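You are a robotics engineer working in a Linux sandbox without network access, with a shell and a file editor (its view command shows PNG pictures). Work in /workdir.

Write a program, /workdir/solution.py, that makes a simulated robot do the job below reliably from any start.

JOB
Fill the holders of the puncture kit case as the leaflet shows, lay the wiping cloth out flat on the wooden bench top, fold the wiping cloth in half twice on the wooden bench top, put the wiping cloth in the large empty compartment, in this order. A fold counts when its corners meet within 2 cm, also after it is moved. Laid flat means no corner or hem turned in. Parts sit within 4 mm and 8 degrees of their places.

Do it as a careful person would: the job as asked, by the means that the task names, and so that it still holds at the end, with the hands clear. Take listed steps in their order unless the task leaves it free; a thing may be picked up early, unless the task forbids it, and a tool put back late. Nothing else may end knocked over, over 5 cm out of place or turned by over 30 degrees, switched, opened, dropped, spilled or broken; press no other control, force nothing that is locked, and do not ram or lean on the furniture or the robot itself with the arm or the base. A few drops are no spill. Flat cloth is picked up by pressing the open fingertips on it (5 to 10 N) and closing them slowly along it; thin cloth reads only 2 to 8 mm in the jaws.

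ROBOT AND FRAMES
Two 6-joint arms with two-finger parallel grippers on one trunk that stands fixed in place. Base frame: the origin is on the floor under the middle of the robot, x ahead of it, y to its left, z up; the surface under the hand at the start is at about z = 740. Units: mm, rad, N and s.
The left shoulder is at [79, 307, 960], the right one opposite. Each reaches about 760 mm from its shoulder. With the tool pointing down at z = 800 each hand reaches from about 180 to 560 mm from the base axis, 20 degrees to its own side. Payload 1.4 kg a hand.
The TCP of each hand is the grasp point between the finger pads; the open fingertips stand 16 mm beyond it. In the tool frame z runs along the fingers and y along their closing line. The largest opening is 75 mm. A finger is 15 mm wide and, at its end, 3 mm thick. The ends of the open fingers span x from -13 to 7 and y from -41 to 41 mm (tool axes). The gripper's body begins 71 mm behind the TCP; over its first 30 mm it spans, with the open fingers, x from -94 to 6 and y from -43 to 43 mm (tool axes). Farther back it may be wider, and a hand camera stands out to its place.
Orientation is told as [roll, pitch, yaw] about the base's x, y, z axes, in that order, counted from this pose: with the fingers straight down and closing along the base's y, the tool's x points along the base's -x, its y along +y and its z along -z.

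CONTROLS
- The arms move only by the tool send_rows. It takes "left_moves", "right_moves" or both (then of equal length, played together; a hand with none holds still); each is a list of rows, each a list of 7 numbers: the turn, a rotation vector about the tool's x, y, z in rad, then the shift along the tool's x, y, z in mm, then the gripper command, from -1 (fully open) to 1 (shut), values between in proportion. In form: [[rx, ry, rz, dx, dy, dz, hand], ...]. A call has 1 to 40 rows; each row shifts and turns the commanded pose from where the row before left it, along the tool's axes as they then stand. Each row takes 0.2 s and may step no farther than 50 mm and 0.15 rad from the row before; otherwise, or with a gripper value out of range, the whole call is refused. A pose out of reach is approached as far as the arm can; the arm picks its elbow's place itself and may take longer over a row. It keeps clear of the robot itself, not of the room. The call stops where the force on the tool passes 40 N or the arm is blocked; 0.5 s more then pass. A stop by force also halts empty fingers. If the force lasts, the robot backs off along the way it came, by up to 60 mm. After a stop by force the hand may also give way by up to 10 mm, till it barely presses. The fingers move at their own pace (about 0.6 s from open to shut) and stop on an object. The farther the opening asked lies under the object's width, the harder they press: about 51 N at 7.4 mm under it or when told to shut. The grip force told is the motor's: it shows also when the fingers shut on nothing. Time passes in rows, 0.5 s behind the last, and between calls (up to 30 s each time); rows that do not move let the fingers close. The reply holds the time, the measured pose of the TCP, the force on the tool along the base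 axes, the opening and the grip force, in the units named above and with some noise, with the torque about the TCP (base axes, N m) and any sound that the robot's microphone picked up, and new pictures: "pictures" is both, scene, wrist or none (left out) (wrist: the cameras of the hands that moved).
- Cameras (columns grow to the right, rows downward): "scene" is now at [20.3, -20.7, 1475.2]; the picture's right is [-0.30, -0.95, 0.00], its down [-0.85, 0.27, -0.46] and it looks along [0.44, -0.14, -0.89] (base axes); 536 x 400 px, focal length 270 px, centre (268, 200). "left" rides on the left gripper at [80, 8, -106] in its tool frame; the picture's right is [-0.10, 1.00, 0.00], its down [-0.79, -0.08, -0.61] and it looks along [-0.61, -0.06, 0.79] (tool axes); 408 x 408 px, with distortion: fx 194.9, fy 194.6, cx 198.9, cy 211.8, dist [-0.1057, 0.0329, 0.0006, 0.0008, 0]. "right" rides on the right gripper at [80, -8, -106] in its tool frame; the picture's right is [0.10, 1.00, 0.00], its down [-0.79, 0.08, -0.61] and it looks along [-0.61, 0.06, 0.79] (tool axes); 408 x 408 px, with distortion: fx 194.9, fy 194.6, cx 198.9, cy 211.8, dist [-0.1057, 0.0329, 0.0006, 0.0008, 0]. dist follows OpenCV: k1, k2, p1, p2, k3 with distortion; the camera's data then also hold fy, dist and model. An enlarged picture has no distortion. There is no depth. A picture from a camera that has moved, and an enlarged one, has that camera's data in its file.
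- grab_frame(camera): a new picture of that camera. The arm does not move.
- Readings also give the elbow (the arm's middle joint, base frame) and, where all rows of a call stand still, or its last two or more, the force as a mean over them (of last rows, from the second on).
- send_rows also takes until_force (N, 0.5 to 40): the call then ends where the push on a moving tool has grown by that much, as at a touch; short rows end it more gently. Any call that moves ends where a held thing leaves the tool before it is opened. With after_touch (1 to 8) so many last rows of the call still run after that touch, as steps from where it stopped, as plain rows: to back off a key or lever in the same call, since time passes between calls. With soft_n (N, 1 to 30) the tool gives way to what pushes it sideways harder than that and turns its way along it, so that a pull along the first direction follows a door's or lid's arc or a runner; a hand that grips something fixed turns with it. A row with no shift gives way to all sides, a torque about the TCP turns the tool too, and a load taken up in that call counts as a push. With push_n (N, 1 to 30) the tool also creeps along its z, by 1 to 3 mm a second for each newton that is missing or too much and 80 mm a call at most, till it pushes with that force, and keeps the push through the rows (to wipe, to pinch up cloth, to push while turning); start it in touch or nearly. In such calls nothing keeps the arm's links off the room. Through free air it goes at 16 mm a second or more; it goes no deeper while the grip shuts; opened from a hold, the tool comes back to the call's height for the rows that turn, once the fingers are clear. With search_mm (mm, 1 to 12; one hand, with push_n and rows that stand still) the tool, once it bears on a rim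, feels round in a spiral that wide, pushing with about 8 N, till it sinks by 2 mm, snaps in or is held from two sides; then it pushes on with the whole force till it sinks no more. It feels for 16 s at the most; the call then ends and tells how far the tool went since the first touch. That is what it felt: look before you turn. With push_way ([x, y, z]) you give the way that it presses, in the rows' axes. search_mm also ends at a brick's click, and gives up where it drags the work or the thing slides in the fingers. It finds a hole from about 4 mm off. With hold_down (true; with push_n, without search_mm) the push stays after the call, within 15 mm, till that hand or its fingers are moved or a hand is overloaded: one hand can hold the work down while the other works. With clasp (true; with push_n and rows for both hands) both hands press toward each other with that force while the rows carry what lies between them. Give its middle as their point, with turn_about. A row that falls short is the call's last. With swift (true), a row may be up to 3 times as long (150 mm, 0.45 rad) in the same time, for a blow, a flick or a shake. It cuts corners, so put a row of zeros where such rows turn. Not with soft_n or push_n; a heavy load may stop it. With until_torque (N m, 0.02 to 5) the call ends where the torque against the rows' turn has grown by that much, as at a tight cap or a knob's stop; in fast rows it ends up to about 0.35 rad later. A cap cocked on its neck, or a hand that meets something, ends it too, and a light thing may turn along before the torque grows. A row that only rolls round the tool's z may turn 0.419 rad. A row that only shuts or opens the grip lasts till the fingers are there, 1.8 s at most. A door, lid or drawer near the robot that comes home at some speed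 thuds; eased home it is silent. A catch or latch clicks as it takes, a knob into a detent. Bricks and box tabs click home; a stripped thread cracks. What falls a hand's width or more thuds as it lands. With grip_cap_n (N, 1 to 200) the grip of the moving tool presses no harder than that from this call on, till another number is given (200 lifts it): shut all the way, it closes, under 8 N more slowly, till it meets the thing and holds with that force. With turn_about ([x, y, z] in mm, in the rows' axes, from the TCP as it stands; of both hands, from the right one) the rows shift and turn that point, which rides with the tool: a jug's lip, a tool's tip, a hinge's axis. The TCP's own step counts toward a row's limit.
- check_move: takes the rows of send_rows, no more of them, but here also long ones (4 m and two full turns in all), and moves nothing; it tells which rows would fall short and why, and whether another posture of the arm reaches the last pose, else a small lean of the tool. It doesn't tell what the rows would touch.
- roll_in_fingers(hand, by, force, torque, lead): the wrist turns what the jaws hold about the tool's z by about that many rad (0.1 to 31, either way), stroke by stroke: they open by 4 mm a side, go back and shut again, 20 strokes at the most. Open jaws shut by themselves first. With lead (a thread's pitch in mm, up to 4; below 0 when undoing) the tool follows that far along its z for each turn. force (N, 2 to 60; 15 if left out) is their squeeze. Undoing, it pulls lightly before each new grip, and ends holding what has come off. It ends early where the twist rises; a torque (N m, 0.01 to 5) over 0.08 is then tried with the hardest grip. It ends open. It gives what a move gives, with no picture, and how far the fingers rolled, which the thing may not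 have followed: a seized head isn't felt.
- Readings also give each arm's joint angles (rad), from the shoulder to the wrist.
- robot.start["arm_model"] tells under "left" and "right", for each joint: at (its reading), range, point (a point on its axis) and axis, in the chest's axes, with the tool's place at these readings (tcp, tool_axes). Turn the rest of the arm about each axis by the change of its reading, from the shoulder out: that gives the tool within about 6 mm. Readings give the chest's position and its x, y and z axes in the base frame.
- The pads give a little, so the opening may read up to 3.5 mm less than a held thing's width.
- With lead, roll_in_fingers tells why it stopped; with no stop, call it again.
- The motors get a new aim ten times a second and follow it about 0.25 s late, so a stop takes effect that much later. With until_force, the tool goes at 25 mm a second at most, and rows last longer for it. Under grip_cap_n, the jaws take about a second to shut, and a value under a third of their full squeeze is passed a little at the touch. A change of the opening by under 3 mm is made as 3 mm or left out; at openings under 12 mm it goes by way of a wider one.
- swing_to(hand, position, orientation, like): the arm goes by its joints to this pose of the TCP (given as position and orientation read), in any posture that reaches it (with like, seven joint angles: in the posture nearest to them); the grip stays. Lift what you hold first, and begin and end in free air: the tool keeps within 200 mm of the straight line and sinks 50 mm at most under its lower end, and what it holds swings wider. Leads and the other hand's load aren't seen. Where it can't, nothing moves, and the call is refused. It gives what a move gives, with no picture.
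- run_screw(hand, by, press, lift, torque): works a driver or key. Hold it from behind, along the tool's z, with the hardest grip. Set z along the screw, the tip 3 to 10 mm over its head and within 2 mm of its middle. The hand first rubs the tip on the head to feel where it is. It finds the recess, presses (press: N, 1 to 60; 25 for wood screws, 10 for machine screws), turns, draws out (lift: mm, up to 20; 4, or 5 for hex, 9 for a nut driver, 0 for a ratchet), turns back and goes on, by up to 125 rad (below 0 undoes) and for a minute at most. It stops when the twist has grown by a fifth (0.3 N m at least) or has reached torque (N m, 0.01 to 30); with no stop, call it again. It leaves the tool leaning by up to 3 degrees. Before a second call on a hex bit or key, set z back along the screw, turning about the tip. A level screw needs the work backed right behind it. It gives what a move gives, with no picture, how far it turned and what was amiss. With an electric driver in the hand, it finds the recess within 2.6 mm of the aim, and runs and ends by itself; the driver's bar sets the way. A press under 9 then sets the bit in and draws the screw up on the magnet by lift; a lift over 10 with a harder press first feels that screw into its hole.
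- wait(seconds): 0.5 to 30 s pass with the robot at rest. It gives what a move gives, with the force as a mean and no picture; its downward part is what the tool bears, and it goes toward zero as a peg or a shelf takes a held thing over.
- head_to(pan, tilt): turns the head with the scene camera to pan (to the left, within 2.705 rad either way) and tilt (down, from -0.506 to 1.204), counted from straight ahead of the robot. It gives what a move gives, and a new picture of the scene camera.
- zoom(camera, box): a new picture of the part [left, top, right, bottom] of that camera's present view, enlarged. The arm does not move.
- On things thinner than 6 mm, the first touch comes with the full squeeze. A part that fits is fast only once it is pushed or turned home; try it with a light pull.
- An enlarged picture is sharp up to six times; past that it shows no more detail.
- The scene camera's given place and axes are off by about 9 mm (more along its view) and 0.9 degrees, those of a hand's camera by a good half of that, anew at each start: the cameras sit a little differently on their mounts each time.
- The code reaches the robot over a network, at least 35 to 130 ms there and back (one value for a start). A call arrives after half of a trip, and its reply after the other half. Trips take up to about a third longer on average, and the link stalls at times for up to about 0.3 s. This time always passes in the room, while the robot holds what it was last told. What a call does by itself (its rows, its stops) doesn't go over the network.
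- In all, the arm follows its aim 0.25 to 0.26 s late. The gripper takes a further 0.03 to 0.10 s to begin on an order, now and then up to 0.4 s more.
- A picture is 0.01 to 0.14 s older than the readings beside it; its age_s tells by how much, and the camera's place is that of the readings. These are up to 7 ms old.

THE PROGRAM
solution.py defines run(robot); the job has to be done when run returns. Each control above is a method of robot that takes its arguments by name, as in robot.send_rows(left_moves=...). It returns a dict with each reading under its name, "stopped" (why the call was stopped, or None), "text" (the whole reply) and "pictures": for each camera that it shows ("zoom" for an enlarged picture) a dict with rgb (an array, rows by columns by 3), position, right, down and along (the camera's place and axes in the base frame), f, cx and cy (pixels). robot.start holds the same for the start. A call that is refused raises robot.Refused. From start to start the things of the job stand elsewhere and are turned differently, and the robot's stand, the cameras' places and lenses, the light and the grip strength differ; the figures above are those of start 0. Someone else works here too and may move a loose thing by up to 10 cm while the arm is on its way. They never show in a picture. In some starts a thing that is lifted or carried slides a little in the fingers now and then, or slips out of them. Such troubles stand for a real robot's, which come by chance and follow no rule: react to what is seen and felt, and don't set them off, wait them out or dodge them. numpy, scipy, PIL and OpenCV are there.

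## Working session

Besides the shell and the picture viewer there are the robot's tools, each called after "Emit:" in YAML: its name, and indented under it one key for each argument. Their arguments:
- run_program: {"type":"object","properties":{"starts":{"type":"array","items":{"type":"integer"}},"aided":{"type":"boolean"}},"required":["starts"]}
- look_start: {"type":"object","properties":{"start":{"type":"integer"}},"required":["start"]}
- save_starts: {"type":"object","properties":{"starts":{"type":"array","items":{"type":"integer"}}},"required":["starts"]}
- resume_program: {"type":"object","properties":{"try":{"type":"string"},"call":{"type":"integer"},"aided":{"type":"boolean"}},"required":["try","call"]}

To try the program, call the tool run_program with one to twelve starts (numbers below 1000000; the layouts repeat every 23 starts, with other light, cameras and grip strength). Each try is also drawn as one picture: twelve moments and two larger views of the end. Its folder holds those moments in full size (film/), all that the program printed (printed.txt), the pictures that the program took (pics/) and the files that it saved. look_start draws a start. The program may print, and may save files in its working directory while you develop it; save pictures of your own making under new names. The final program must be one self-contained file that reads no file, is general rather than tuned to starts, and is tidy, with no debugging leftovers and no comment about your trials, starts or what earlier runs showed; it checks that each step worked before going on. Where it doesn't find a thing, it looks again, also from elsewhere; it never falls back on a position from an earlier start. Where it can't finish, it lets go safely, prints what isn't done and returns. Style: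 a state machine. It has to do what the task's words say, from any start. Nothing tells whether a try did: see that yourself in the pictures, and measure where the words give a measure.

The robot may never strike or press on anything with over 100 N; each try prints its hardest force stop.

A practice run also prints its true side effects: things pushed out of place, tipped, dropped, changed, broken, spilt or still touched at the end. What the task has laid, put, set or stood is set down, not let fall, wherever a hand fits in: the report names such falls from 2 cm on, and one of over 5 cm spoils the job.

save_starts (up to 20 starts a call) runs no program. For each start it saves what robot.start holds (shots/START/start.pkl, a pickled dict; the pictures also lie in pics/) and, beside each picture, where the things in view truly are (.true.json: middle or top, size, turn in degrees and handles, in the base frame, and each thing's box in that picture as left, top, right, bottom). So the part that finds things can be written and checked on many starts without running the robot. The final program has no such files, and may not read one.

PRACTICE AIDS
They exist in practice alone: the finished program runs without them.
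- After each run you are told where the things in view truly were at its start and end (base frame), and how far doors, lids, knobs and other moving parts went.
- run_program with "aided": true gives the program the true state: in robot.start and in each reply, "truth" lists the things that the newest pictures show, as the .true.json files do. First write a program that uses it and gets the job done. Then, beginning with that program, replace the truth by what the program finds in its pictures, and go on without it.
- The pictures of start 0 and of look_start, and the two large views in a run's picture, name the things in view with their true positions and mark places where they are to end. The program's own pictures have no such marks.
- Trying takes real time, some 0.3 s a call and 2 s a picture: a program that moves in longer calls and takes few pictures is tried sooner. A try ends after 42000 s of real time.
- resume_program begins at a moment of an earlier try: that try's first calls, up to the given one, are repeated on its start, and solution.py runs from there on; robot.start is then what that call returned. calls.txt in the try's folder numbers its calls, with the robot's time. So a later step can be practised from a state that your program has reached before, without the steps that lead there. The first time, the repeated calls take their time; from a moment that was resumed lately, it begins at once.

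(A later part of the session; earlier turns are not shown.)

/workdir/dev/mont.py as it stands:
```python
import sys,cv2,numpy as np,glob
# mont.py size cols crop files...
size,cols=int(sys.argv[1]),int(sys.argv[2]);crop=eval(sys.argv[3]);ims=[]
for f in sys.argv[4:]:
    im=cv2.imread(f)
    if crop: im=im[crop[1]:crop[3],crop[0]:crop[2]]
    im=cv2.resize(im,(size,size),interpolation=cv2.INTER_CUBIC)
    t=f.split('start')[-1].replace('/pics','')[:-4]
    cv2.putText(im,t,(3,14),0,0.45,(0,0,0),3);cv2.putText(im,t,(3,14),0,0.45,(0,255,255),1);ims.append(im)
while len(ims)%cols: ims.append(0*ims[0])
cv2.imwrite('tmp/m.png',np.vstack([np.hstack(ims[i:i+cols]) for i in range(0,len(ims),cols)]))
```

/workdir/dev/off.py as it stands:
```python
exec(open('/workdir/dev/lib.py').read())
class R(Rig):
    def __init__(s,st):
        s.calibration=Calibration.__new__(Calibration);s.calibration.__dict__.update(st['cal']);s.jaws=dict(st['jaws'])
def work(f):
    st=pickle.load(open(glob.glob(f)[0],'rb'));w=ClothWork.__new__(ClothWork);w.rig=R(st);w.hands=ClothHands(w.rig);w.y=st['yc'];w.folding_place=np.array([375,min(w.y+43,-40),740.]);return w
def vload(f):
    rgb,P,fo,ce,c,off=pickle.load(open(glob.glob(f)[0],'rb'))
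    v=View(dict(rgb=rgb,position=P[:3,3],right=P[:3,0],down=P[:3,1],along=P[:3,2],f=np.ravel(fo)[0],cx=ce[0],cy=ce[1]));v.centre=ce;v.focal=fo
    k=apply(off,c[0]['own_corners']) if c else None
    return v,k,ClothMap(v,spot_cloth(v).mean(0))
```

```bash
cd /workdir && cat src/83_filler.py
```

```text
class Filler:
    """Finds the parts and seats them in their holders."""
    SQUEEZE, LOOSE, PRESS = 25.0, 12.0, 2.8

    def __init__(self, rig, bench):
        self.rig, self.bench, self.layout = rig, bench, Layout(rig.calibration)
        self.seated = set()  # of (kind, number of the holder)
        self.attempts = Counter()
        self.doubted = []  # parts that were seen but could not be picked
        self.holder = self.part = self.grasp = None

    # Looking

    def survey(self):
        """Measure the case, the parts, the board and the cloth with the scene camera."""
        rig, layout = self.rig, self.layout
        rig.park(*HANDS)
        self.bench.check_case()
        covered = spot_cloth(rig.turn_head(*HEAD_POSES[0]))
        layout.cloth = np.zeros((0, 3)) if covered is None else covered
        case = layout.case()[:3, 3]
        views = [rig.zoom_on([370, case[1] + aside, BENCH_Z], 215) for aside in (330, 20)] + [self.bench.view_holders()]
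        layout.parts = self._parts_in(views)
        loose = [part.place for part in layout.parts if outside(layout.case(), CASE_HALF, part.place) > 0]
        near = np.mean(loose or [[320, case[1] + 280, 0]], 0) if layout.board is None else layout.board[:3, 3]
        board = spot_board(views[0], near)
        if board is not None:
            moved = layout.board is None or np.linalg.norm(board[:3, 3] - near) > 6
            layout.board = board
            if moved:
                layout.parts = self._parts_in(views)
        if layout.board is None:
            raise Setback("the parts board was not found")
        seen = self._see_case(views[2], layout.case())
        layout.parts += [Part(holder[0], layout.seat(*holder)) for holder in self.seated if not self._part_in(holder)]
        self.seated = {holder for holder in self.seated
                       if self._sits(views[2], seen, holder, 4.2) or self._sits_from_close(holder)}
        key = KEY, 0
        if key in self.seated and (self.holder == key or not self.empty()) and self._stands_proud(key):
            self.seated.remove(key)
        trace("survey", [(p.kind.name[-3:], int(p.place[0]), int(p.place[1]), round(p.score, 2)) for p in layout.parts], board is None)

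    def _parts_in(self, views, known=()):
        parts = []
        for kind in KINDS:
            own = [part for part in known if part.kind is kind]
            for part in sorted((p for view in views for p in self.layout.find(view, kind)), key=lambda p: -p.score):
                if all(np.linalg.norm(apply(p.pose, p.kind.cloud) - part.place, axis=1).min() > 0.35 * kind.width
                       for p in own + parts):
                    own.append(part)
            parts += sorted(own, key=lambda p: self._doubts(p) - p.score)[:len(kind.seats)]
        return parts

    def _doubts(self, part):
        return sum(p.kind is part.kind and np.linalg.norm(p.place - part.place) < 15 for p in self.doubted)

    def _part_in(self, holder):
        seat = self.layout.seat(*holder)[:3, 3]
        return next((p for p in self.layout.parts if p.kind is holder[0] and np.linalg.norm(p.place - seat) < 16), None)

    def _sits(self, view, case, holder, limit):
        """Whether a part appears level and within so many mm of its seat; None if it cannot be made out."""
        kind, number = holder
        seat = case @ kind.seats[number]
        found = self.layout.find(view, kind, seat, 0.25 if holder in self.seated else 0.07)
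        trace_fit("check", view, kind, found[0].pose if found else seat)
        if not found:
            trace("CHECK", kind.name, limit, "unseen", true_part(kind, number))
            return None
        T = found[0].pose
        askew = turned_about(seat, -kind.turn_onto(T, seat), seat[:3, 3])
        moves = apply(askew, kind.corners) - apply(seat, kind.corners)
        sight = unit(seat[:3, 3] - view.pose[:3, 3])
        shift, sway = (np.linalg.norm(np.cross(m, sight), axis=-1).max() for m in (T[:3, 3] - seat[:3, 3], moves))
        trace("CHECK", kind.name, limit, found[0].score, shift, sway, true_part(kind, number))
        if kind is KEY:  # its dark side can pass for a part of its top
            shift *= 0.65
        if kind is LEVER and self.attempts[holder] < 3:
            sway *= 2.2
        return bool(max(shift, sway) < limit)

    def _sits_from_close(self, holder):
        """A hand camera's verdict on a part that glare or shade may have hidden from the scene camera."""
        seat = self.layout.seat(*holder)
        _, hand, T = min(((cost + np.linalg.norm((T - seat)[:3, 3]) / 50, hand, T)
                          for cost, hand, T in self._vantages(seat[:3, 3])), key=by_first)
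        view = self._view_from(hand, T, apply(seat, holder[0].corners), 45)
        return self._sits(view, self._see_case(view, self.layout.case()), holder, 4.2)

    def _stands_proud(self, holder):
        """Whether the fingertips meet a part above its seat. The key is too dark for a tilt to show in pictures."""
        rig, kind, seat = self.rig, holder[0], self.layout.seat(*holder)
        grasps = Planner(rig, self.layout, self._part_in(holder), seat, False).grasps(seat)
        if not grasps:
            return False
        _, hand, tool, _ = grasps[0]
        view = self._view_from(hand, shifted(tool, EZ * 35), apply(seat, kind.corners), 45)
        top = apply(self._see_case(view, self.layout.case()) @ kind.seats[holder[1]], EZ * kind.corners[:, 2].max())
        tool = shifted(tool, top - apply(tool, TIPS) + EZ * 5.5 * abs(tool[2, 0]))
        rig.jaws[hand] = 0.6 * kind.width
        rig.go({hand: [rig.above(hand, tool, 25)]}, 80, rest=1)
        rig.ease(hand, shifted(tool, EZ * 12), 2.0, 12.0)
        rig.move({hand: [tool, pressing(hand, tool, 1.5)]}, 15, rest=1, loaded=True)
        proud = rig.at(hand)[2, 3] - tool[2, 3]
        trace("CHECK felt", proud, rig.at(hand)[:2, 3] - tool[:2, 3], top - seat[:3, 3], rig.force(hand), true_part(*holder))
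        rig.move({hand: [rig.above(hand, tool, rise) for rise in (proud, 20, 40)]}, 70, rest=1)
        rig.park(hand)
        return proud > 2.7 + 0.3 * self.attempts[holder]

    def _other_views(self):
        """Views of what the deck hides from the scene camera, and of the rest of the bench."""
        rig, y = self.rig, self.layout.board[1, 3]
        for aside in (70, -70, 210, -210):
            hand = "left" if y + aside > -30 else "right"
            rig.park(other(hand))
            rig.jaws[hand] = 75.0
            rig.travel(hand, tool_pose([275, y + aside, 850], 0.0, -0.35), rest=1)
            yield rig.look(hand)
        rig.park(*HANDS)
        for pan, tilt in HEAD_POSES:
            wide = rig.turn_head(pan, tilt)
            for corner in product((0, 0.275, 0.55), (0.1, 0.35)):
                yield rig.zoom("scene", np.r_[corner, np.add(corner, 0.45)] * np.tile(wide.size, 2))

    def empty(self):
        return [(kind, k) for kind in KINDS for k in range(len(kind.seats)) if (kind, k) not in self.seated]

    def choose(self):
        """Take on the next empty holder and a part for it; False if all are filled."""
        empty = self.empty()
        if not empty:
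            return False
        kind, views = empty[0][0], self._other_views()
        for looks, view in enumerate(chain([None], views)):
            if view is not None:
                self.layout.parts = self._parts_in([view], self.layout.parts)
            placed = [self._part_in(holder) for holder in self.seated]
            free = [part for part in self.layout.parts if part.kind is kind and part not in placed]
            sure = [part for part in free if part.score > kind.doubtful and not self._doubts(part)]
            if sure and (looks >= 2 or self.seated or len(self.layout.parts) == len(empty)) or free and looks >= 4:
                break
        if not free:
            raise Setback(f"no {kind.name} was found")
        pairs = product([holder for holder in empty if holder[0] is kind], sure or free)
        self.holder, self.part = min(pairs, key=lambda pair: self._awkwardness(*pair) + 4 * self._doubts(pair[1]))
        return True

    def _awkwardness(self, holder, part):
        if self._part_in(holder):
            return -1 if self._part_in(holder) is part else 9
        return np.linalg.norm(part.kind.turn_onto(part.pose, self.layout.seat(*holder)))

    def _planner(self):
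        return Planner(self.rig, self.layout, self.part, self.layout.seat(*self.holder), self.holds())

    def _in_sight(self, hand, T):
        """A pose of a hand, moved ahead until the deck is out of its camera's way."""
        for _ in range(2):
            T = self.rig.leaned(hand, self.rig.off_deck(hand, shifted(T, EX * max(190 - apply(T, CAMERA)[0], 0))), 0.05)
        return T

    def _vantages(self, place):
        """Poses from which a hand's camera sees a place, each with its cost and its hand."""
        for hand, yaw, tilt in product(HANDS, np.radians(np.arange(0, 360, 20)), (0.15, 0.3, 0.45, 0.6)):
            T = self._in_sight(hand, tool_pose(place, yaw, tilt) @ pose(UPRIGHT, [-12, 0, -65]))
            yield tilt + 10 * max(0.25 - self.rig.margin(hand, T, 10), 0), hand, T

    def _view_from(self, hand, T, points, margin):
        """An enlarged picture of some points, from about this pose of a hand."""
        rig, T = self.rig, self._in_sight(hand, T)
        while hand_clearance(T, 75.0, self.layout.clutter()) < 10:
            T = self._in_sight(hand, rig.raised(hand, T, T[2, 3] + 5))
        rig.park(other(hand))
        rig.jaws[hand] = 75.0
        rig.travel(hand, T, 835.0, rest=1)
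        return rig.zoom_on(points, margin, hand)

    def _look_at_part(self, hand, T):
        """Measure the part anew from about this pose of a hand; gives the line of sight."""
        part = self.part
        view = self._view_from(hand, T, apply(part.pose, part.kind.corners), 28)
        found = self.layout.find(view, part.kind, part.pose)
        trace_fit("look", view, part.kind, found[0].pose if found else part.pose)
        least = part.kind.doubtful - 0.08 * (self._doubts(part) - 1)
        if not found or found[0].score < least + 0.1 * (np.linalg.norm(found[0].place - part.place) > 20):
            raise Setback(f"the {part.kind.name} is not where it was seen")
        trace("look", part.kind.name, found[0].score, found[0].place - part.place, part.kind.turn_onto(found[0].pose, part.pose), np.linalg.norm(part.kind.lean(found[0].pose)))
        part.pose = found[0].pose
        return unit(part.place - view.pose[:3, 3])

    def _look_from_aside(self):
        """A lever shows only from the side which end is its tip."""
        part = self.part
        for _ in range(2):
            options = [(cost - 4 * min(abs(unit(part.place - apply(T, CAMERA)) @ part.pose[:3, 1]), 0.6), hand, T)
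                       for cost, hand, T in self._vantages(part.place)]
            if abs(self._look_at_part(*min(options, key=by_first)[1:]) @ part.pose[:3, 1]) > 0.35:
                return

    # Picking

    def pick(self):
        """Grip the chosen part, lift it and see how it is held."""
        rig, part, grasp = self.rig, self.part, None
        self.doubted.append(copy(part))
        if part.kind is LEVER:
            self._look_from_aside()
        for _ in range(4):
            before, grasp = grasp, self._best_grasp(grasp)
            if before and before.hand == grasp.hand and self._change(before, grasp) < 1:
                break
            self._look_at_part(grasp.hand, shifted(grasp.tool, EZ * 35))
        hand, tool, width = grasp.hand, grasp.tool, np.ptp(apply(grasp.hold, part.kind.corners)[:, 1])
        trace("GRASP", part.kind.name, hand, grasp.cost, "yaw", heading(-tool[:3, 0]), "tilt", -tool[2, 0], "sway", tool[2, 1])
        rig.jaws[hand] = width + np.clip(hand_clearance(tool, width, self.layout.clutter(part)), 7, 14)
        rig.go({hand: [rig.raised(hand, tool, rig.at(hand)[2, 3])]}, 80, rest=1)
        rig.go({hand: [rig.above(hand, tool, 25)]}, 80, rest=1)
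        rig.ease(hand, shifted(tool, EZ * 5), 2.0, 12.0)
        rig.ease(hand, tool, 0.7, 3.0)
        rig.set_jaws(hand, 0.0, loaded=True, grip_cap_n=self.SQUEEZE)
        hold = inverse(rig.at(hand)) @ tool @ grasp.hold
        hold[1, 3] = 0
        if abs(hold[2, 1]) < 0.1:
            hold = turned_about(hold, turn_between(hold[:3, 1], EY * np.sign(hold[1, 1])), hold[:3, 3])
        self.grasp = grasp._replace(hold=hold)
        trace("gripped", rig.width(hand), width, rig.at(hand)[:3, 3] - tool[:3, 3])
        if not min(width, part.kind.width) - 6 < rig.width(hand) < width + 3.5:
            raise Setback(f"the {part.kind.name} was not gripped")
        self.doubted.pop()
        lifted = rig.above(hand, tool, 25)
        rig.go({hand: [lifted]}, 70)
        if apply(lifted, CAMERA)[0] < 185:
            self._carry(self._in_sight(hand, shifted(lifted, EZ * 25)), 0)

    @staticmethod
    def _change(before, grasp):
        return np.linalg.norm(step_between(before.tool, grasp.tool) / ([0.45] * 3 + [20] * 3))

    def _best_grasp(self, before):
        """The best grasp, with a liking for the one chosen before."""
        grasps = self._planner().first_grasps()
        if not grasps:
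            raise Setback(f"there is no way to grip the {self.part.kind.name}")
        if before:
            grasps.sort(key=lambda g: g.cost + 0.5 * min(self._change(before, g) + 2 * (g.hand != before.hand), 2))
        return grasps[0]

    def holds(self):
        return self.grasp is not None and self.rig.width(self.grasp.hand) > 6

    def _see_hold(self, margin=20):
        """Measure how the part sits in the fingers; gives the view."""
        rig, kind, (_, hand, _, hold) = self.rig, self.part.kind, self.grasp
        if not self.holds():
            raise Setback(f"the {kind.name} slipped from the fingers")
        tool = rig.at(hand)
        view = rig.zoom_on(apply(tool @ hold, kind.corners), margin, hand)
        to_part = np.kron(np.eye(2), hold[:3, :3].T)
        info = to_part @ spread_info([0.012, 0.012, 0.02], [1.2, 0.6, 0.8]) @ to_part.T
        T, score = fit_part(view, kind, tool @ hold, info, CLOSE[1:])
        strayed = np.linalg.norm((T - tool @ hold)[:3, 3]) > 5
        fits = [(T, score - 0.12 * strayed), (tool @ hold, kind.doubtful + 0.05)]
        for turn, along, out in product((0, -0.35, 0.35), (0, -9, 9), (0, 7)):
            slid = tool @ shifted(turned_about(hold, EY * turn, TIPS), [along, 0, out])
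            T, score = fit_part(view, kind, slid, info / 60, CLOSE)
            fits.append((T, score - 0.12))
            if fits[0][1] > kind.doubtful + 0.12:
                break
        T, score = max(fits, key=itemgetter(1))
        trace("hold", score, fits[0][1], (inverse(tool) @ T)[:3, 3] - hold[:3, 3], np.linalg.norm(kind.turn_onto(T, tool @ hold)) * 57, rig.width(hand))
        trace_fit("hold", view, kind, T)
        self.grasp = self.grasp._replace(hold=inverse(tool) @ T)
        return view

    # Placing

    def _carry(self, tool, rise):
        """Bring the part so many mm over a pose of the hand, no higher than what lies on the way demands."""
        rig, (_, hand, _, hold) = self.rig, self.grasp
        target = rig.above(hand, tool, rise)
        things = np.r_[self.layout.clutter(self.part), self.layout.walls()]
        tree, load, start = cKDTree(things), apply(hold, self.part.kind.cloud), rig.at(hand)
        for height in np.arange(BENCH_Z + 50, BENCH_Z + 140, 10):
            ends = [rig.raised(hand, T, height) for T in (start, target)]
            path = ends[:1] + rig.route(hand, ends[1], 0.0, ends[0])
            passed = [stepped(a, step_between(a, b) * share) for a, b in zip(path, path[1:])
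                      for share in np.arange(8) / 7]
            if all(min(hand_clearance(T, rig.width(hand), things), tree.query(apply(T, load))[0].min()) > 12
                   for T in passed):
                break
        rig.go({hand: path + [target]}, 120, rest=1)

    def place(self):
        """Seat the held part, or else set it down where it can be gripped better."""
        self._see_hold()
        planner = self._planner()
        seating = planner.seating(self.grasp)
        if self.part.kind is KEY and outside(self.layout.case(), CASE_HALF, self.grasp.tool[:3, 3]) < 0:
            seating = seating._replace(cost=seating.cost + 10)  # it may be held askew; on the bench it drops level
        ways = planner.detours([self.grasp._replace(cost=0)]) if seating.cost > 3 else []
        trace("PLACE", seating.cost, ways and ways[0][0])
        if ways and ways[0][0] < 1.5 * seating.cost:
            self._carry(ways[0][2].tool, 25)
            self._set_down(ways[0][2].tool)
        elif np.isfinite(seating.cost):
            self._carry(seating.tool, 30)
            self._seat(seating.tool)
        else:
            raise Setback(f"the {self.part.kind.name} cannot be placed as it is held")

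    def _set_down(self, tool):
        hand = self.grasp.hand
        self.rig.move({hand: [shifted(tool, EZ * 5), pressing(hand, tool, 2.0)]}, 40, loaded=True)
        self._release(12.0)

    def _release(self, play):
        rig, hand = self.rig, self.grasp.hand
        here = rig.at(hand)
        rig.move({hand: [here]}, 40, loaded=True)
        rig.work_jaws(max(rig.width(hand), self.part.kind.width) + play, {hand: here})
        self.grasp = None
        rig.move({hand: [rig.above(hand, here, rise) for rise in (15, 35)]}, 70, rest=1)

    def put_back(self):
        """Set down whatever part is held, where it was taken."""
        if self.holds():
            if np.linalg.norm(self.rig.at(self.grasp.hand)[:2, 3] - self.grasp.tool[:2, 3]) > 10:
                self._carry(self.grasp.tool, 25)
            self._set_down(self.grasp.tool)
        elif self.grasp is not None:
            self._release(12.0)

    def _without_parts(self, view):
        view = copy(view)
        view.clear = view.clear.copy()
        view.hide([apply(part.pose, part.kind.corners) for part in self.layout.parts], 2)
        return view

    def _see_case(self, view, guess):
        """The case's pose in a close view."""
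        view = self._without_parts(view)
        T, _, share = fit_case_widely(view, guess, 0.015, enough=0.6)
        trace("case", share, step_between(guess, T) * [57, 57, 57, 1, 1, 1], level=2)
        trace_case(view, T)
        return T if share > 0.3 else guess

    def _aim(self, case):
        """The case's pose as the hand's camera shows it, and the pose of the hand that seats the part."""
        view, (kind, number) = self._see_hold(45), self.holder
        tool = self.rig.at(self.grasp.hand)
        T = self.part.pose = tool @ self.grasp.hold
        case = self._see_case(view, case)
        seat = case @ kind.seats[number]
        axis = 2 if kind.is_round else 0
        aligned = turned_about(tool, turn_between(T[:3, axis], seat[:3, axis]), T[:3, 3])
        return case, shifted(aligned, seat[:3, 3] - T[:3, 3])

    def _seat(self, target):
        rig, hand, (kind, number) = self.rig, self.grasp.hand, self.holder
        known = self.layout.case()
        self.part.pose = rig.at(hand) @ self.grasp.hold
        view = self._without_parts(rig.look(hand))
        case = self.bench.sight_case(hand, view, least=0.35)
        if case is None:
            rig.calibration.move_case(known)
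            case = self.bench.sight_case(hand, view, 0.06, 0.5)
        if case is None or np.linalg.norm((case @ inverse(known) @ target - target)[:3, 3]) > 25:
            raise Setback("the case is not where it was seen")
        target = case @ inverse(known) @ target
        for vigour in (2.4, 3.2):
            rig.move({hand: [shifted(target, EZ * 13)]}, 60, rest=1)
            case, target = self._aim(case)
            entry = shifted(target, -2 * (kind is CARTRIDGE) * case[:3, 0])  # a round end finds its own way in
            rig.ease(hand, shifted(entry, EZ * 3), 0.5, 2.0)
            trace_seat(self, "over", case, target)
            rig.move({hand: [pressing(hand, entry, self.PRESS)]}, 30, rest=1, loaded=True)
            trace("SEAT", kind.name, int(vigour), rig.at(hand)[:3, 3] - target[:3, 3])
            trace_seat(self, "pressed", case, target)
            self._jiggle(hand, entry, vigour, -case[:3, 0])
            trace("SEARCHED", rig.at(hand)[:3, 3] - target[:3, 3])
            trace_seat(self, "stirred", case, target)
            off = rig.at(hand)[:3, 3] - target[:3, 3]
            if off[2] < 2.5 and np.linalg.norm(off[:2]) < 3.8:
                break
        self._release(6.0)
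        rig.calibration.unsettle_case()
        self.attempts[self.holder] += 1
        self.part.pose = case @ kind.seats[number]
        if off[2] > 5.5 or kind is not KEY and self._looks_amiss(hand, target, case):
            raise Setback(f"the {kind.name} does not sit in its holder")
        self.seated.add(self.holder)

    def _jiggle(self, hand, tool, force, rearward):
        """Press the part down and work it to and fro, so that it slips off a holder's wall into its seat."""
        across = level(heading(tool[:3, 1]))
        along = np.cross(EZ, across) * np.sign(np.cross(EZ, across) @ rearward)
        path = []
        for step in range(1, 37):
            swell = force * min(0.6 + step / 40, 1, (36 - step) / 6)
            aside = swell * (along * np.sin(step * np.pi / 8) + 0.4 * across * np.sin(step * 1.3))
            turn = 0.015 * swell * (EZ * np.sin(step) + across * np.sin(step * 1.7))
            T = turned_about(pressing(hand, tool, self.PRESS, aside), turn, apply(tool, TIPS))
            path.append(self.rig.off_deck(hand, T, self.rig.width(hand), 5))
        squeeze = self.LOOSE if self.part.kind is LEVER else self.SQUEEZE  # a lever has to pivot in the fingers
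        self.rig.move({hand: path}, 60, rest=1, loaded=True, grip_cap_n=squeeze)

    def _looks_amiss(self, hand, tool, case):
        """Whether the part that was let go at this pose of the hand is seen to be off its seat."""
        rig = self.rig
        above = rig.raised(hand, tool, tool[2, 3] + 50 + 15 * (self.part.kind is GLUE))
        ahead = self._in_sight(hand, shifted(above, unit(above[:3, 0] * [-1, -1, 0]) * 35))
        rig.go({hand: [ahead if rig.margin(hand, ahead) > 0.05 else self._in_sight(hand, above)]})
        rig.set_jaws(hand, 75.0, 2)
        view = rig.zoom_on(apply(self.part.pose, self.part.kind.corners), 45, hand)
        limit = min(3.1 + 0.4 * self.attempts[self.holder], 4.2)
        return self._sits(view, self._see_case(view, case), self.holder, limit) is False
```

```bash
cd /workdir && cat dev/jo.py | head -30; ls runs/142_start247/pics/*.png | sed 's/.*\///; s/.png//' | tr '\n' ' ' | cut -c1-4500; echo; head -c 600 runs/142_start243/printed.txt; ls runs/142_start243; awk 'NF>4' runs/142_start243/calls.txt | head
```

```text
exec(open('dev/off.py').read())
def jload(f):
    u=_U(open(f,'rb'));u.robot=None;job,n,d=u.load();_DBG.update(d);return job
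import json
def picview(job,f,cam):
    p=json.load(open(f[:-4]+'.json'));p['rgb']=cv2.imread(f)[...,::-1].copy()
    for k in ('position','right','down','along'): p[k]=np.array(p[k])
    v=View(p);v.pose=job.rig.calibration.camera(cam,v.told);return v
def after(d,pat,n): return sorted((int(f.split('/')[-1].split('_')[0]),f) for f in glob.glob(d+'/'+pat) if int(f.split('/')[-1].split('_')[0])>=n)
def callpics(d):
    c=[int(l.split()[0]) for l in open(d+'/calls.txt') if l.split()[-1] in('grab_frame','zoom','head_to')]
    p=[f for _,f in after(d,'pics/*.png',1)]
    return list(zip(c,p)),len(c)-len(p)
000_left 000_right 000_scene 001_scene 002_left 003_right 006_scene 007_scene 008_zoom 009_zoom 011_left 014_left 016_left 018_left 021_left 023_left 025_left 029_right 031_right 034_right 036_right 039_right 041_right 043_right 046_zoom 047_scene 048_scene 049_zoom 050_zoom 051_zoom 054_zoom 057_zoom 068_zoom 071_left 073_zoom 102_zoom 104_zoom 106_scene 107_scene 108_zoom 109_zoom 110_zoom 114_zoom 118_zoom 129_zoom 131_left 134_zoom 160_zoom 163_zoom 164_scene 165_scene 166_zoom 167_zoom 168_zoom 171_zoom 182_zoom 185_right 187_zoom 210_zoom 212_zoom 213_scene 214_scene 215_zoom 216_zoom 217_zoom 220_zoom 230_zoom 232_right 235_zoom 260_zoom 263_zoom 264_scene 265_scene 266_zoom 267_zoom 268_zoom 270_zoom 283_zoom 285_left 287_zoom 309_zoom 311_zoom 312_scene 313_scene 314_zoom 315_zoom 316_zoom 318_zoom 330_zoom 332_left 334_zoom 355_zoom 364_zoom 365_scene 366_scene 367_zoom 368_zoom 369_zoom 371_left 373_left 375_left 379_right 382_zoom 384_zoom 385_scene 386_scene 387_zoom 388_zoom 389_zoom 391_left 393_left 395_zoom 396_scene 397_scene 398_zoom 399_zoom 400_zoom 402_left 404_left 406_left 409_right 412_zoom 413_scene 414_scene 415_zoom 416_zoom 417_zoom 419_left 421_left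 423_left 426_right 430_zoom 432_zoom 433_scene 434_scene 435_zoom 436_zoom 437_zoom 439_left 441_left 443_left 446_right 449_zoom 450_scene 451_scene 452_zoom 453_zoom 454_zoom 456_left 458_left 460_left 463_right 467_zoom 469_zoom 470_scene 471_scene 472_zoom 473_zoom 474_zoom 476_left 478_left 480_left 483_right 485_zoom 486_scene 487_scene 488_zoom 489_zoom 490_zoom 492_left 494_left 496_left 499_right 502_zoom 505_zoom 506_scene 507_scene 508_zoom 509_zoom 510_zoom 512_left 514_left 516_left 519_right 522_zoom 524_zoom 525_scene 526_scene 527_zoom 528_zoom 529_zoom 531_left 533_left 535_left 538_right 540_zoom 541_scene 542_scene 543_zoom 544_zoom 545_zoom 547_left 549_left 551_left 554_right 557_zoom 559_zoom 560_scene 561_scene 562_zoom 563_zoom 564_zoom 566_left 568_left 570_left 573_right 575_zoom 586_zoom 594_zoom 595_scene 596_scene 597_zoom 598_zoom 599_zoom 601_zoom 610_zoom 612_right 614_zoom 634_zoom 635_scene 636_scene 637_zoom 638_zoom 639_zoom 641_zoom 649_zoom 660_zoom 662_right 664_zoom 684_zoom 686_zoom 687_scene 688_scene 689_zoom 690_zoom 691_zoom 693_zoom 700_right 707_right 709_scene 710_scene 711_zoom 714_left 721_scene 722_scene 723_zoom 726_right 733_scene 734_scene 735_zoom 739_right 745_scene 746_scene 747_zoom 752_left 753_right 764_scene 765_scene 766_zoom 771_left 772_right 782_scene 783_scene 784_zoom 785_scene 786_scene 787_zoom 792_left 793_right 808_scene 809_scene 810_zoom 811_scene 812_scene 813_zoom 816_right 822_scene 823_scene 824_zoom 826_right 828_scene 829_scene 830_zoom 833_right 842_zoom 848_right 850_right 857_right 859_zoom 860_scene 861_scene 862_zoom 863_zoom 864_zoom 866_zoom 

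The kit is packed.
calls.txt
film
film.png
pics
printed.txt
solution.py
```

```bash
cd /workdir && P=runs/142_start247/pics; python3 dev/mont.py 260 6 None $(for n in 318 330 334 355 364 369 382 384 389 395 400 412 430 432 449 469 505 559 575 586 594 599 601 614; do echo $P/${n}_zoom.png; done)
```

```text
(no output)
```

View /workdir/tmp/m.png

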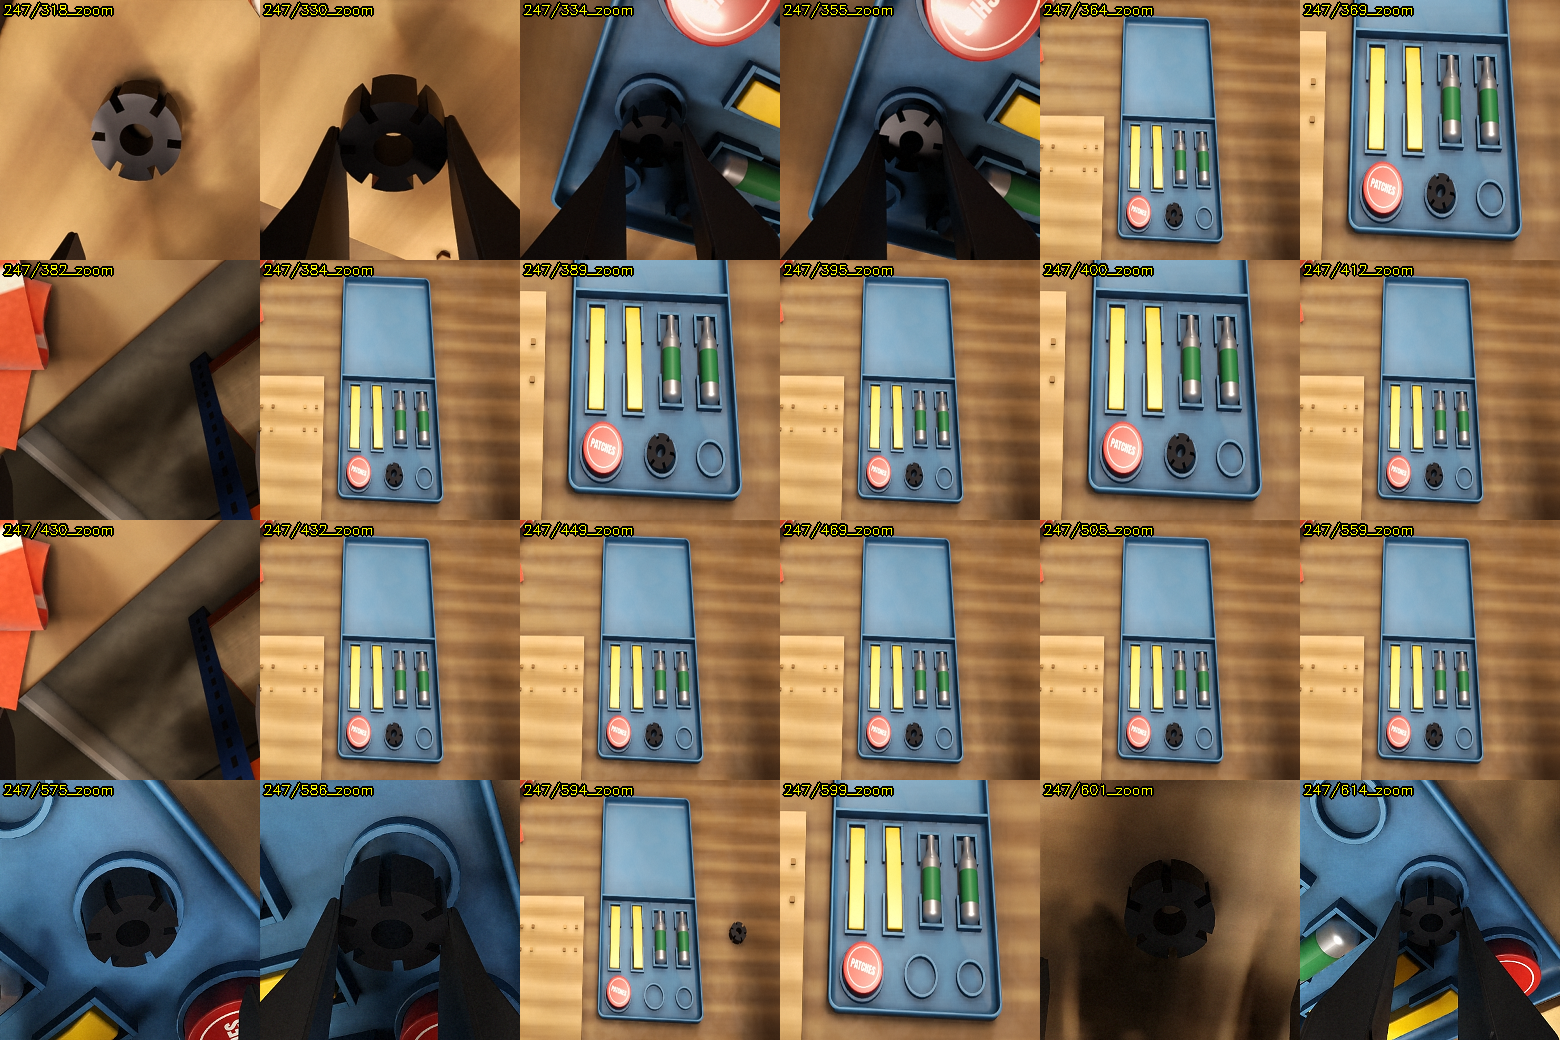

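```bash
cd /workdir && cat src/82_planner.py src/55_layout.py
```

```text
Grasp = namedtuple("Grasp", "cost hand tool hold")  # hold: the part's pose in the tool's frame
NO_GRASP = Grasp(np.inf, None, None, None)


class Planner:
    """Chooses how to grip a part, and whether it has to be set down and gripped anew on its way."""
    TILTS = np.arange(-0.9, 0.95, 0.1)

    def __init__(self, rig, layout, part, seat, held):
        self.least = -2.5 if held else 0.3  # the room asked for the fingers as they set the part down
        self.rig, self.layout, self.part, self.kind, self.seat = rig, layout, part, part.kind, seat
        self.clutter, self.walls = layout.clutter(part), layout.walls()

    def strain(self, hand, T, least=0.3):
        """What speaks against a pose of a hand around the part; infinite if it cannot be taken."""
        opening = self.kind.width + 6
        if joint_margin(hand, T) < -0.05 or deck_margin(T, opening) < 0:
            return np.inf
        room, body_room = hand_clearance(T, opening, self.clutter), self._body_room(T, opening)
        over_ground = self._over_ground(apply(T, np.concatenate(finger_solids(opening))))
        if min(over_ground, hand_clearance(T, opening, self.walls), room + 2, body_room - 4) < least:
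            return np.inf
        reading = self.rig.calibration.reading_for(hand, T)
        margin = min(joint_margin(hand, shifted(reading, EZ * z)) for z in (0, 35))
        to_deck = deck_margin(reading, opening + 8)
        if margin < 0.06 or to_deck < 6:
            return np.inf
        return (3 * T[2, 0] ** 2 + 6 * T[2, 1] ** 2 + 4 * max(0.25 - margin, 0)
                + (max(7 - room, 0) / 4) ** 2 + (max(14 - body_room, 0) / 6) ** 2 + max(20 - to_deck, 0) / 15
                + 0.05 * joints(hand, T)[5] ** 2 + np.linalg.norm(T[:3, 3] - ARM_BASE[hand]) / 1000)

    def _over_ground(self, points):
        return (points[:, 2] - self.layout.ground(points)).min()

    def _body_room(self, T, opening):
        """The room round the gripper's body and camera, which a small error of the tilt moves the most."""
        things = np.r_[self.clutter, self.walls]
        body = np.r_[apply(T, PALM), apply(T, [CAMERA - EZ * 12]) - EZ * 24]
        beyond_fingers = np.linalg.norm(things - T[:3, 3], axis=1) > 65
        return min(self._over_ground(body), hand_clearance(T, opening, things[beyond_fingers]))

    def grasps(self, T):
        places = product((self.kind.sink, self.kind.sink / 5), self.kind.grips)
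        return next(filter(None, (self._grasps_at(T, *place) for place in places)), [])

    def _grasps_at(self, T, sink, grip):
        """For each hand and each way of holding a part at a pose, the best grasp."""
        best = {}
        for variant in self.kind.variants(T):
            point = apply(variant, grip) - EZ * sink
            for closing in variant[:3, 1] * np.array([[1]] if self.kind.is_round else [[1], [-1]]):
                sway = np.clip(np.arcsin(closing[2]), -0.3, 0.3)
                if abs(closing[2]) > 0.9:
                    closing, sway = np.cross(variant[:3, 0], closing), 0.0
                for tilt, hand in product(self.TILTS, HANDS):
                    tool = tips_pose(point, heading(closing) - np.pi / 2, tilt, sway)
                    tips = apply(tool, np.concatenate(finger_solids(self.kind.width + 10)))
                    tool[2, 3] += np.clip((self.layout.ground(tips) + 1.5 - tips[:, 2]).max(), 0, 6)
                    hold = inverse(tool) @ variant
                    key = hand, tuple(np.round(hold[:3, ::2].ravel(), 2))
                    grasp = Grasp(self.strain(hand, tool), hand, tool, hold)
                    best[key] = min(best.get(key, NO_GRASP), grasp, key=by_first)
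        return sorted((grasp for grasp in best.values() if np.isfinite(grasp.cost)), key=by_first)

    def placing(self, grasp, T, slack=0.0):
        """The best way to bring a part that is held so to a pose, or to lean off it by some slack."""
        options = []
        for variant in self.kind.variants(T):
            tool = variant @ inverse(grasp.hold)
            sway = turn_between(tool[:3, 1], level(heading(tool[:3, 1])))
            sway = unit(sway) * min(np.linalg.norm(sway), 0.05 + 2 * slack + (0.2 + 2.5 * slack) * (self.kind is LEVER))
            lean = turn_between(tool[:3, 2], -EZ)
            lean = unit(lean) * np.clip(np.linalg.norm(lean) - 0.6, 0, slack * (self.kind is GLUE))
            tool = turned_about(tool, sway + lean, T[:3, 3])
            wanted, held = (apply(S, self.kind.corners)[:, 2].min() for S in (T, tool @ grasp.hold))
            tool[2, 3] += wanted - held
            options.append(grasp._replace(cost=self.strain(grasp.hand, tool, self.least), tool=tool))
        return min(options, key=by_first)

    def seating(self, grasp):
        placing = self.placing(grasp, self.seat)
        return placing if placing.tool[2, 2] < -0.74 else NO_GRASP

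    def rests(self, stance):
        """Poses in which the part could be set down in a stance, the handiest first."""
        kind, layout = self.kind, self.layout
        others = cKDTree(np.r_[self.clutter, self.walls][:, :2])
        spots = level_grid(layout.board[:3, 3] + [60, -170, 0], 270, 27.0, 0).reshape(-1, 3)
        spots = spots[(spots[:, 0] > 280) & (spots[:, 0] < 500)]
        room = np.minimum(others.query(spots[:, :2])[0], 80)
        between = (self.part.place + self.seat[:3, 3]) / 2
        order = np.argsort(np.linalg.norm(spots[:, :2] - [360, between[1]], axis=1) - 3 * room)
        for spot in spots[order]:
            for yaw in np.radians([0] if kind.spins_freely(stance) else np.arange(0, 360, 30)):
                T = kind.resting(stance, yaw, at_height(spot, layout.ground(spot)))
                foot = (apply(T, kind.cloud)[:, None] + circle(9, 0, 6)).reshape(-1, 3)
                even = np.ptp(layout.ground(foot)) == 0 and not layout.on_pegs(foot)
                if even and others.query(foot[:, :2])[0].min() > 4:
                    yield T

    def detours(self, grasps):
        """Ways by a resting place: their cost, the first grasp and its placing there.

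        Where none leads on to the holder, the part is merely laid out in the open.
        """
        stances = self.kind.stances
        return (self._ways_by(stances[0], grasps, self.grasps(self.seat)[:12:2])
                or self._ways_by(stances[-1], grasps[:8], []))

    def _ways_by(self, stance, grasps, finals):
        ways = []
        for count, rest in enumerate(self.rests(stance)):
            onward = min((final.cost + self.placing(final, rest).cost for final in finals), default=20)
            for grasp in grasps if np.isfinite(onward) else ():
                placing = self.placing(grasp, rest, 0.14)
                if np.isfinite(placing.cost):
                    ways.append((2.5 + grasp.cost + placing.cost + onward, grasp, placing))
            patience = 1 if any(placing.cost < 3 for *_, placing in ways) else 4 if ways else 8
            if count > patience * (3 if self.kind.spins_freely(rest) else 30):
                break
        return sorted(ways, key=by_first)

    def first_grasps(self):
        """Grasps of the part where it lies that lead to its holder, the best first."""
        T = self.part.pose
        lean = self.kind.lean(T)
        if np.linalg.norm(lean) < 0.06:
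            T = turned_about(T, lean, T[:3, 3])
        grasps = self.grasps(T)
        ways = [(grasp.cost + 1.5 * self.seating(grasp).cost, grasp) for grasp in grasps]
        if min((cost for cost, _ in ways), default=np.inf) > 5:
            ways += [way[:2] for way in self.detours(grasps)]
        best = {id(grasp): grasp._replace(cost=cost) for cost, grasp in sorted(ways, key=by_first, reverse=True)}
        return sorted((grasp for grasp in best.values() if np.isfinite(grasp.cost)), key=by_first)


# ----------------------------------------------------------------------------- what lies where

class Part:
    def __init__(self, kind, T, score=1.0):
        self.kind, self.pose, self.score = kind, T, score

    @property
    def place(self):
        return self.pose[:3, 3]


class Layout:
    """The things on the bench, as far as they have been seen."""

    def __init__(self, calibration):
        self.case = calibration.case
        self.board, self.parts, self.cloth = None, [], np.zeros((0, 3))

    def ground(self, points):
        """The height of the bench, the board or the case's floor under points."""
        heights = BENCH_Z + CASE_FLOOR * (outside(self.case(), CASE_HALF, points) < 0)
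        if self.board is None:
            return heights
        return np.where(outside(self.board, BOARD_HALF, points) < 0, BOARD_TOP, heights)

    def on_pegs(self, points):
        """Whether any point is on the pegs between which the board holds cartridges."""
        return cKDTree(apply(self.board, BOARD_PEGS)[:, :2]).query(points[:, :2])[0].min() < 5

    def walls(self):
        return apply(self.case(), CASE_TOPS)

    def clutter(self, but=None):
        """Points on the loose things."""
        clouds = [apply(part.pose, part.kind.cloud) for part in self.parts if part is not but]
        return np.concatenate([self.cloth[::4] + EZ * 12] + clouds)

    def is_flat_under(self, kind, T):
        if self.board is None or cKDTree(self.walls()[:, :2]).query(apply(T, kind.cloud)[:, :2])[0].min() < 5:
            return False
        return self.ground(T[:3, 3] + circle(12, 0, 8)).min() >= self.ground(apply(T, kind.cloud)).max()

    def find(self, view, kind, expected=None, favour=0.07):
        """The parts of a kind in a view, the clearest first; or only those near an expected pose, which is favoured."""
        found = []
        for pixel in blobs(view, kind, BENCH_Z + 18):
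            spots = np.array([view.on_level(pixel, BENCH_Z + height) for height in (18, 55 if kind is GLUE else 18)])
            near = expected is None or np.linalg.norm(spots - expected[:3, 3], axis=1).min() < 35
            if near and 140 < spots[0, 0] < 720:
                fits = [part for T in guesses(view, kind, pixel, self.ground) for part in self._fit(view, kind, T)]
                found += sorted(fits, key=lambda part: part.score)[-1:]
        if expected is not None:
            found += self._fit(view, kind, expected, favour)
        trace("fits", kind.name, np.array([p.score for p in found]), level=2)
        odds = [1.0 if expected is not None else self._odds(part) for part in found]
        found = [Part(kind, p.pose, p.score * o) for p, o in zip(found, odds) if p.score * max(o, 1) > 0.42]
        found.sort(key=lambda part: -part.score)
        return [part for k, part in enumerate(found)
                if all(np.linalg.norm(part.place - p.place) > 0.9 * kind.width for p in found[:k])]

    def _odds(self, part):
        """A part is believed more readily near the board, or in a holder of its own, than elsewhere."""
        if outside(self.case(), CASE_HALF, part.place) < 0:
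            seats = apply(self.case(), [seat[:3, 3] for seat in part.kind.seats])
            return 1.0 if np.linalg.norm(seats - part.place, axis=1).min() < 16 else 0.85
        if self.board is None:
            return 1.0
        return np.interp(outside(self.board, BOARD_HALF, part.place), [25, 150], [1.18, 0.85])

    def _fit(self, view, kind, T, favour=0.0):
        """Fits from a guess; the farther one leans, the less it is believed."""
        slant, rolls = 0.08 if kind is CARTRIDGE else 0.03, (0,)
        if not self.is_flat_under(kind, T):
            slant, rolls = 0.45, (0,) if kind.is_round or favour else (0, -0.6, 0.6)
        info, reaches = resting_info(T, slant, 5 + 10 * slant), CLOSE if favour else WIDE
        fits = [fit_part(view, kind, T @ pose(rot(EX * roll), 0), info, reaches) for roll in rolls]
        return [Part(kind, S, score * (1 + favour - 0.1 * np.linalg.norm(kind.lean(S)))) for S, score in fits]

    def seat(self, kind, number):
        return self.case() @ kind.seats[number]
```

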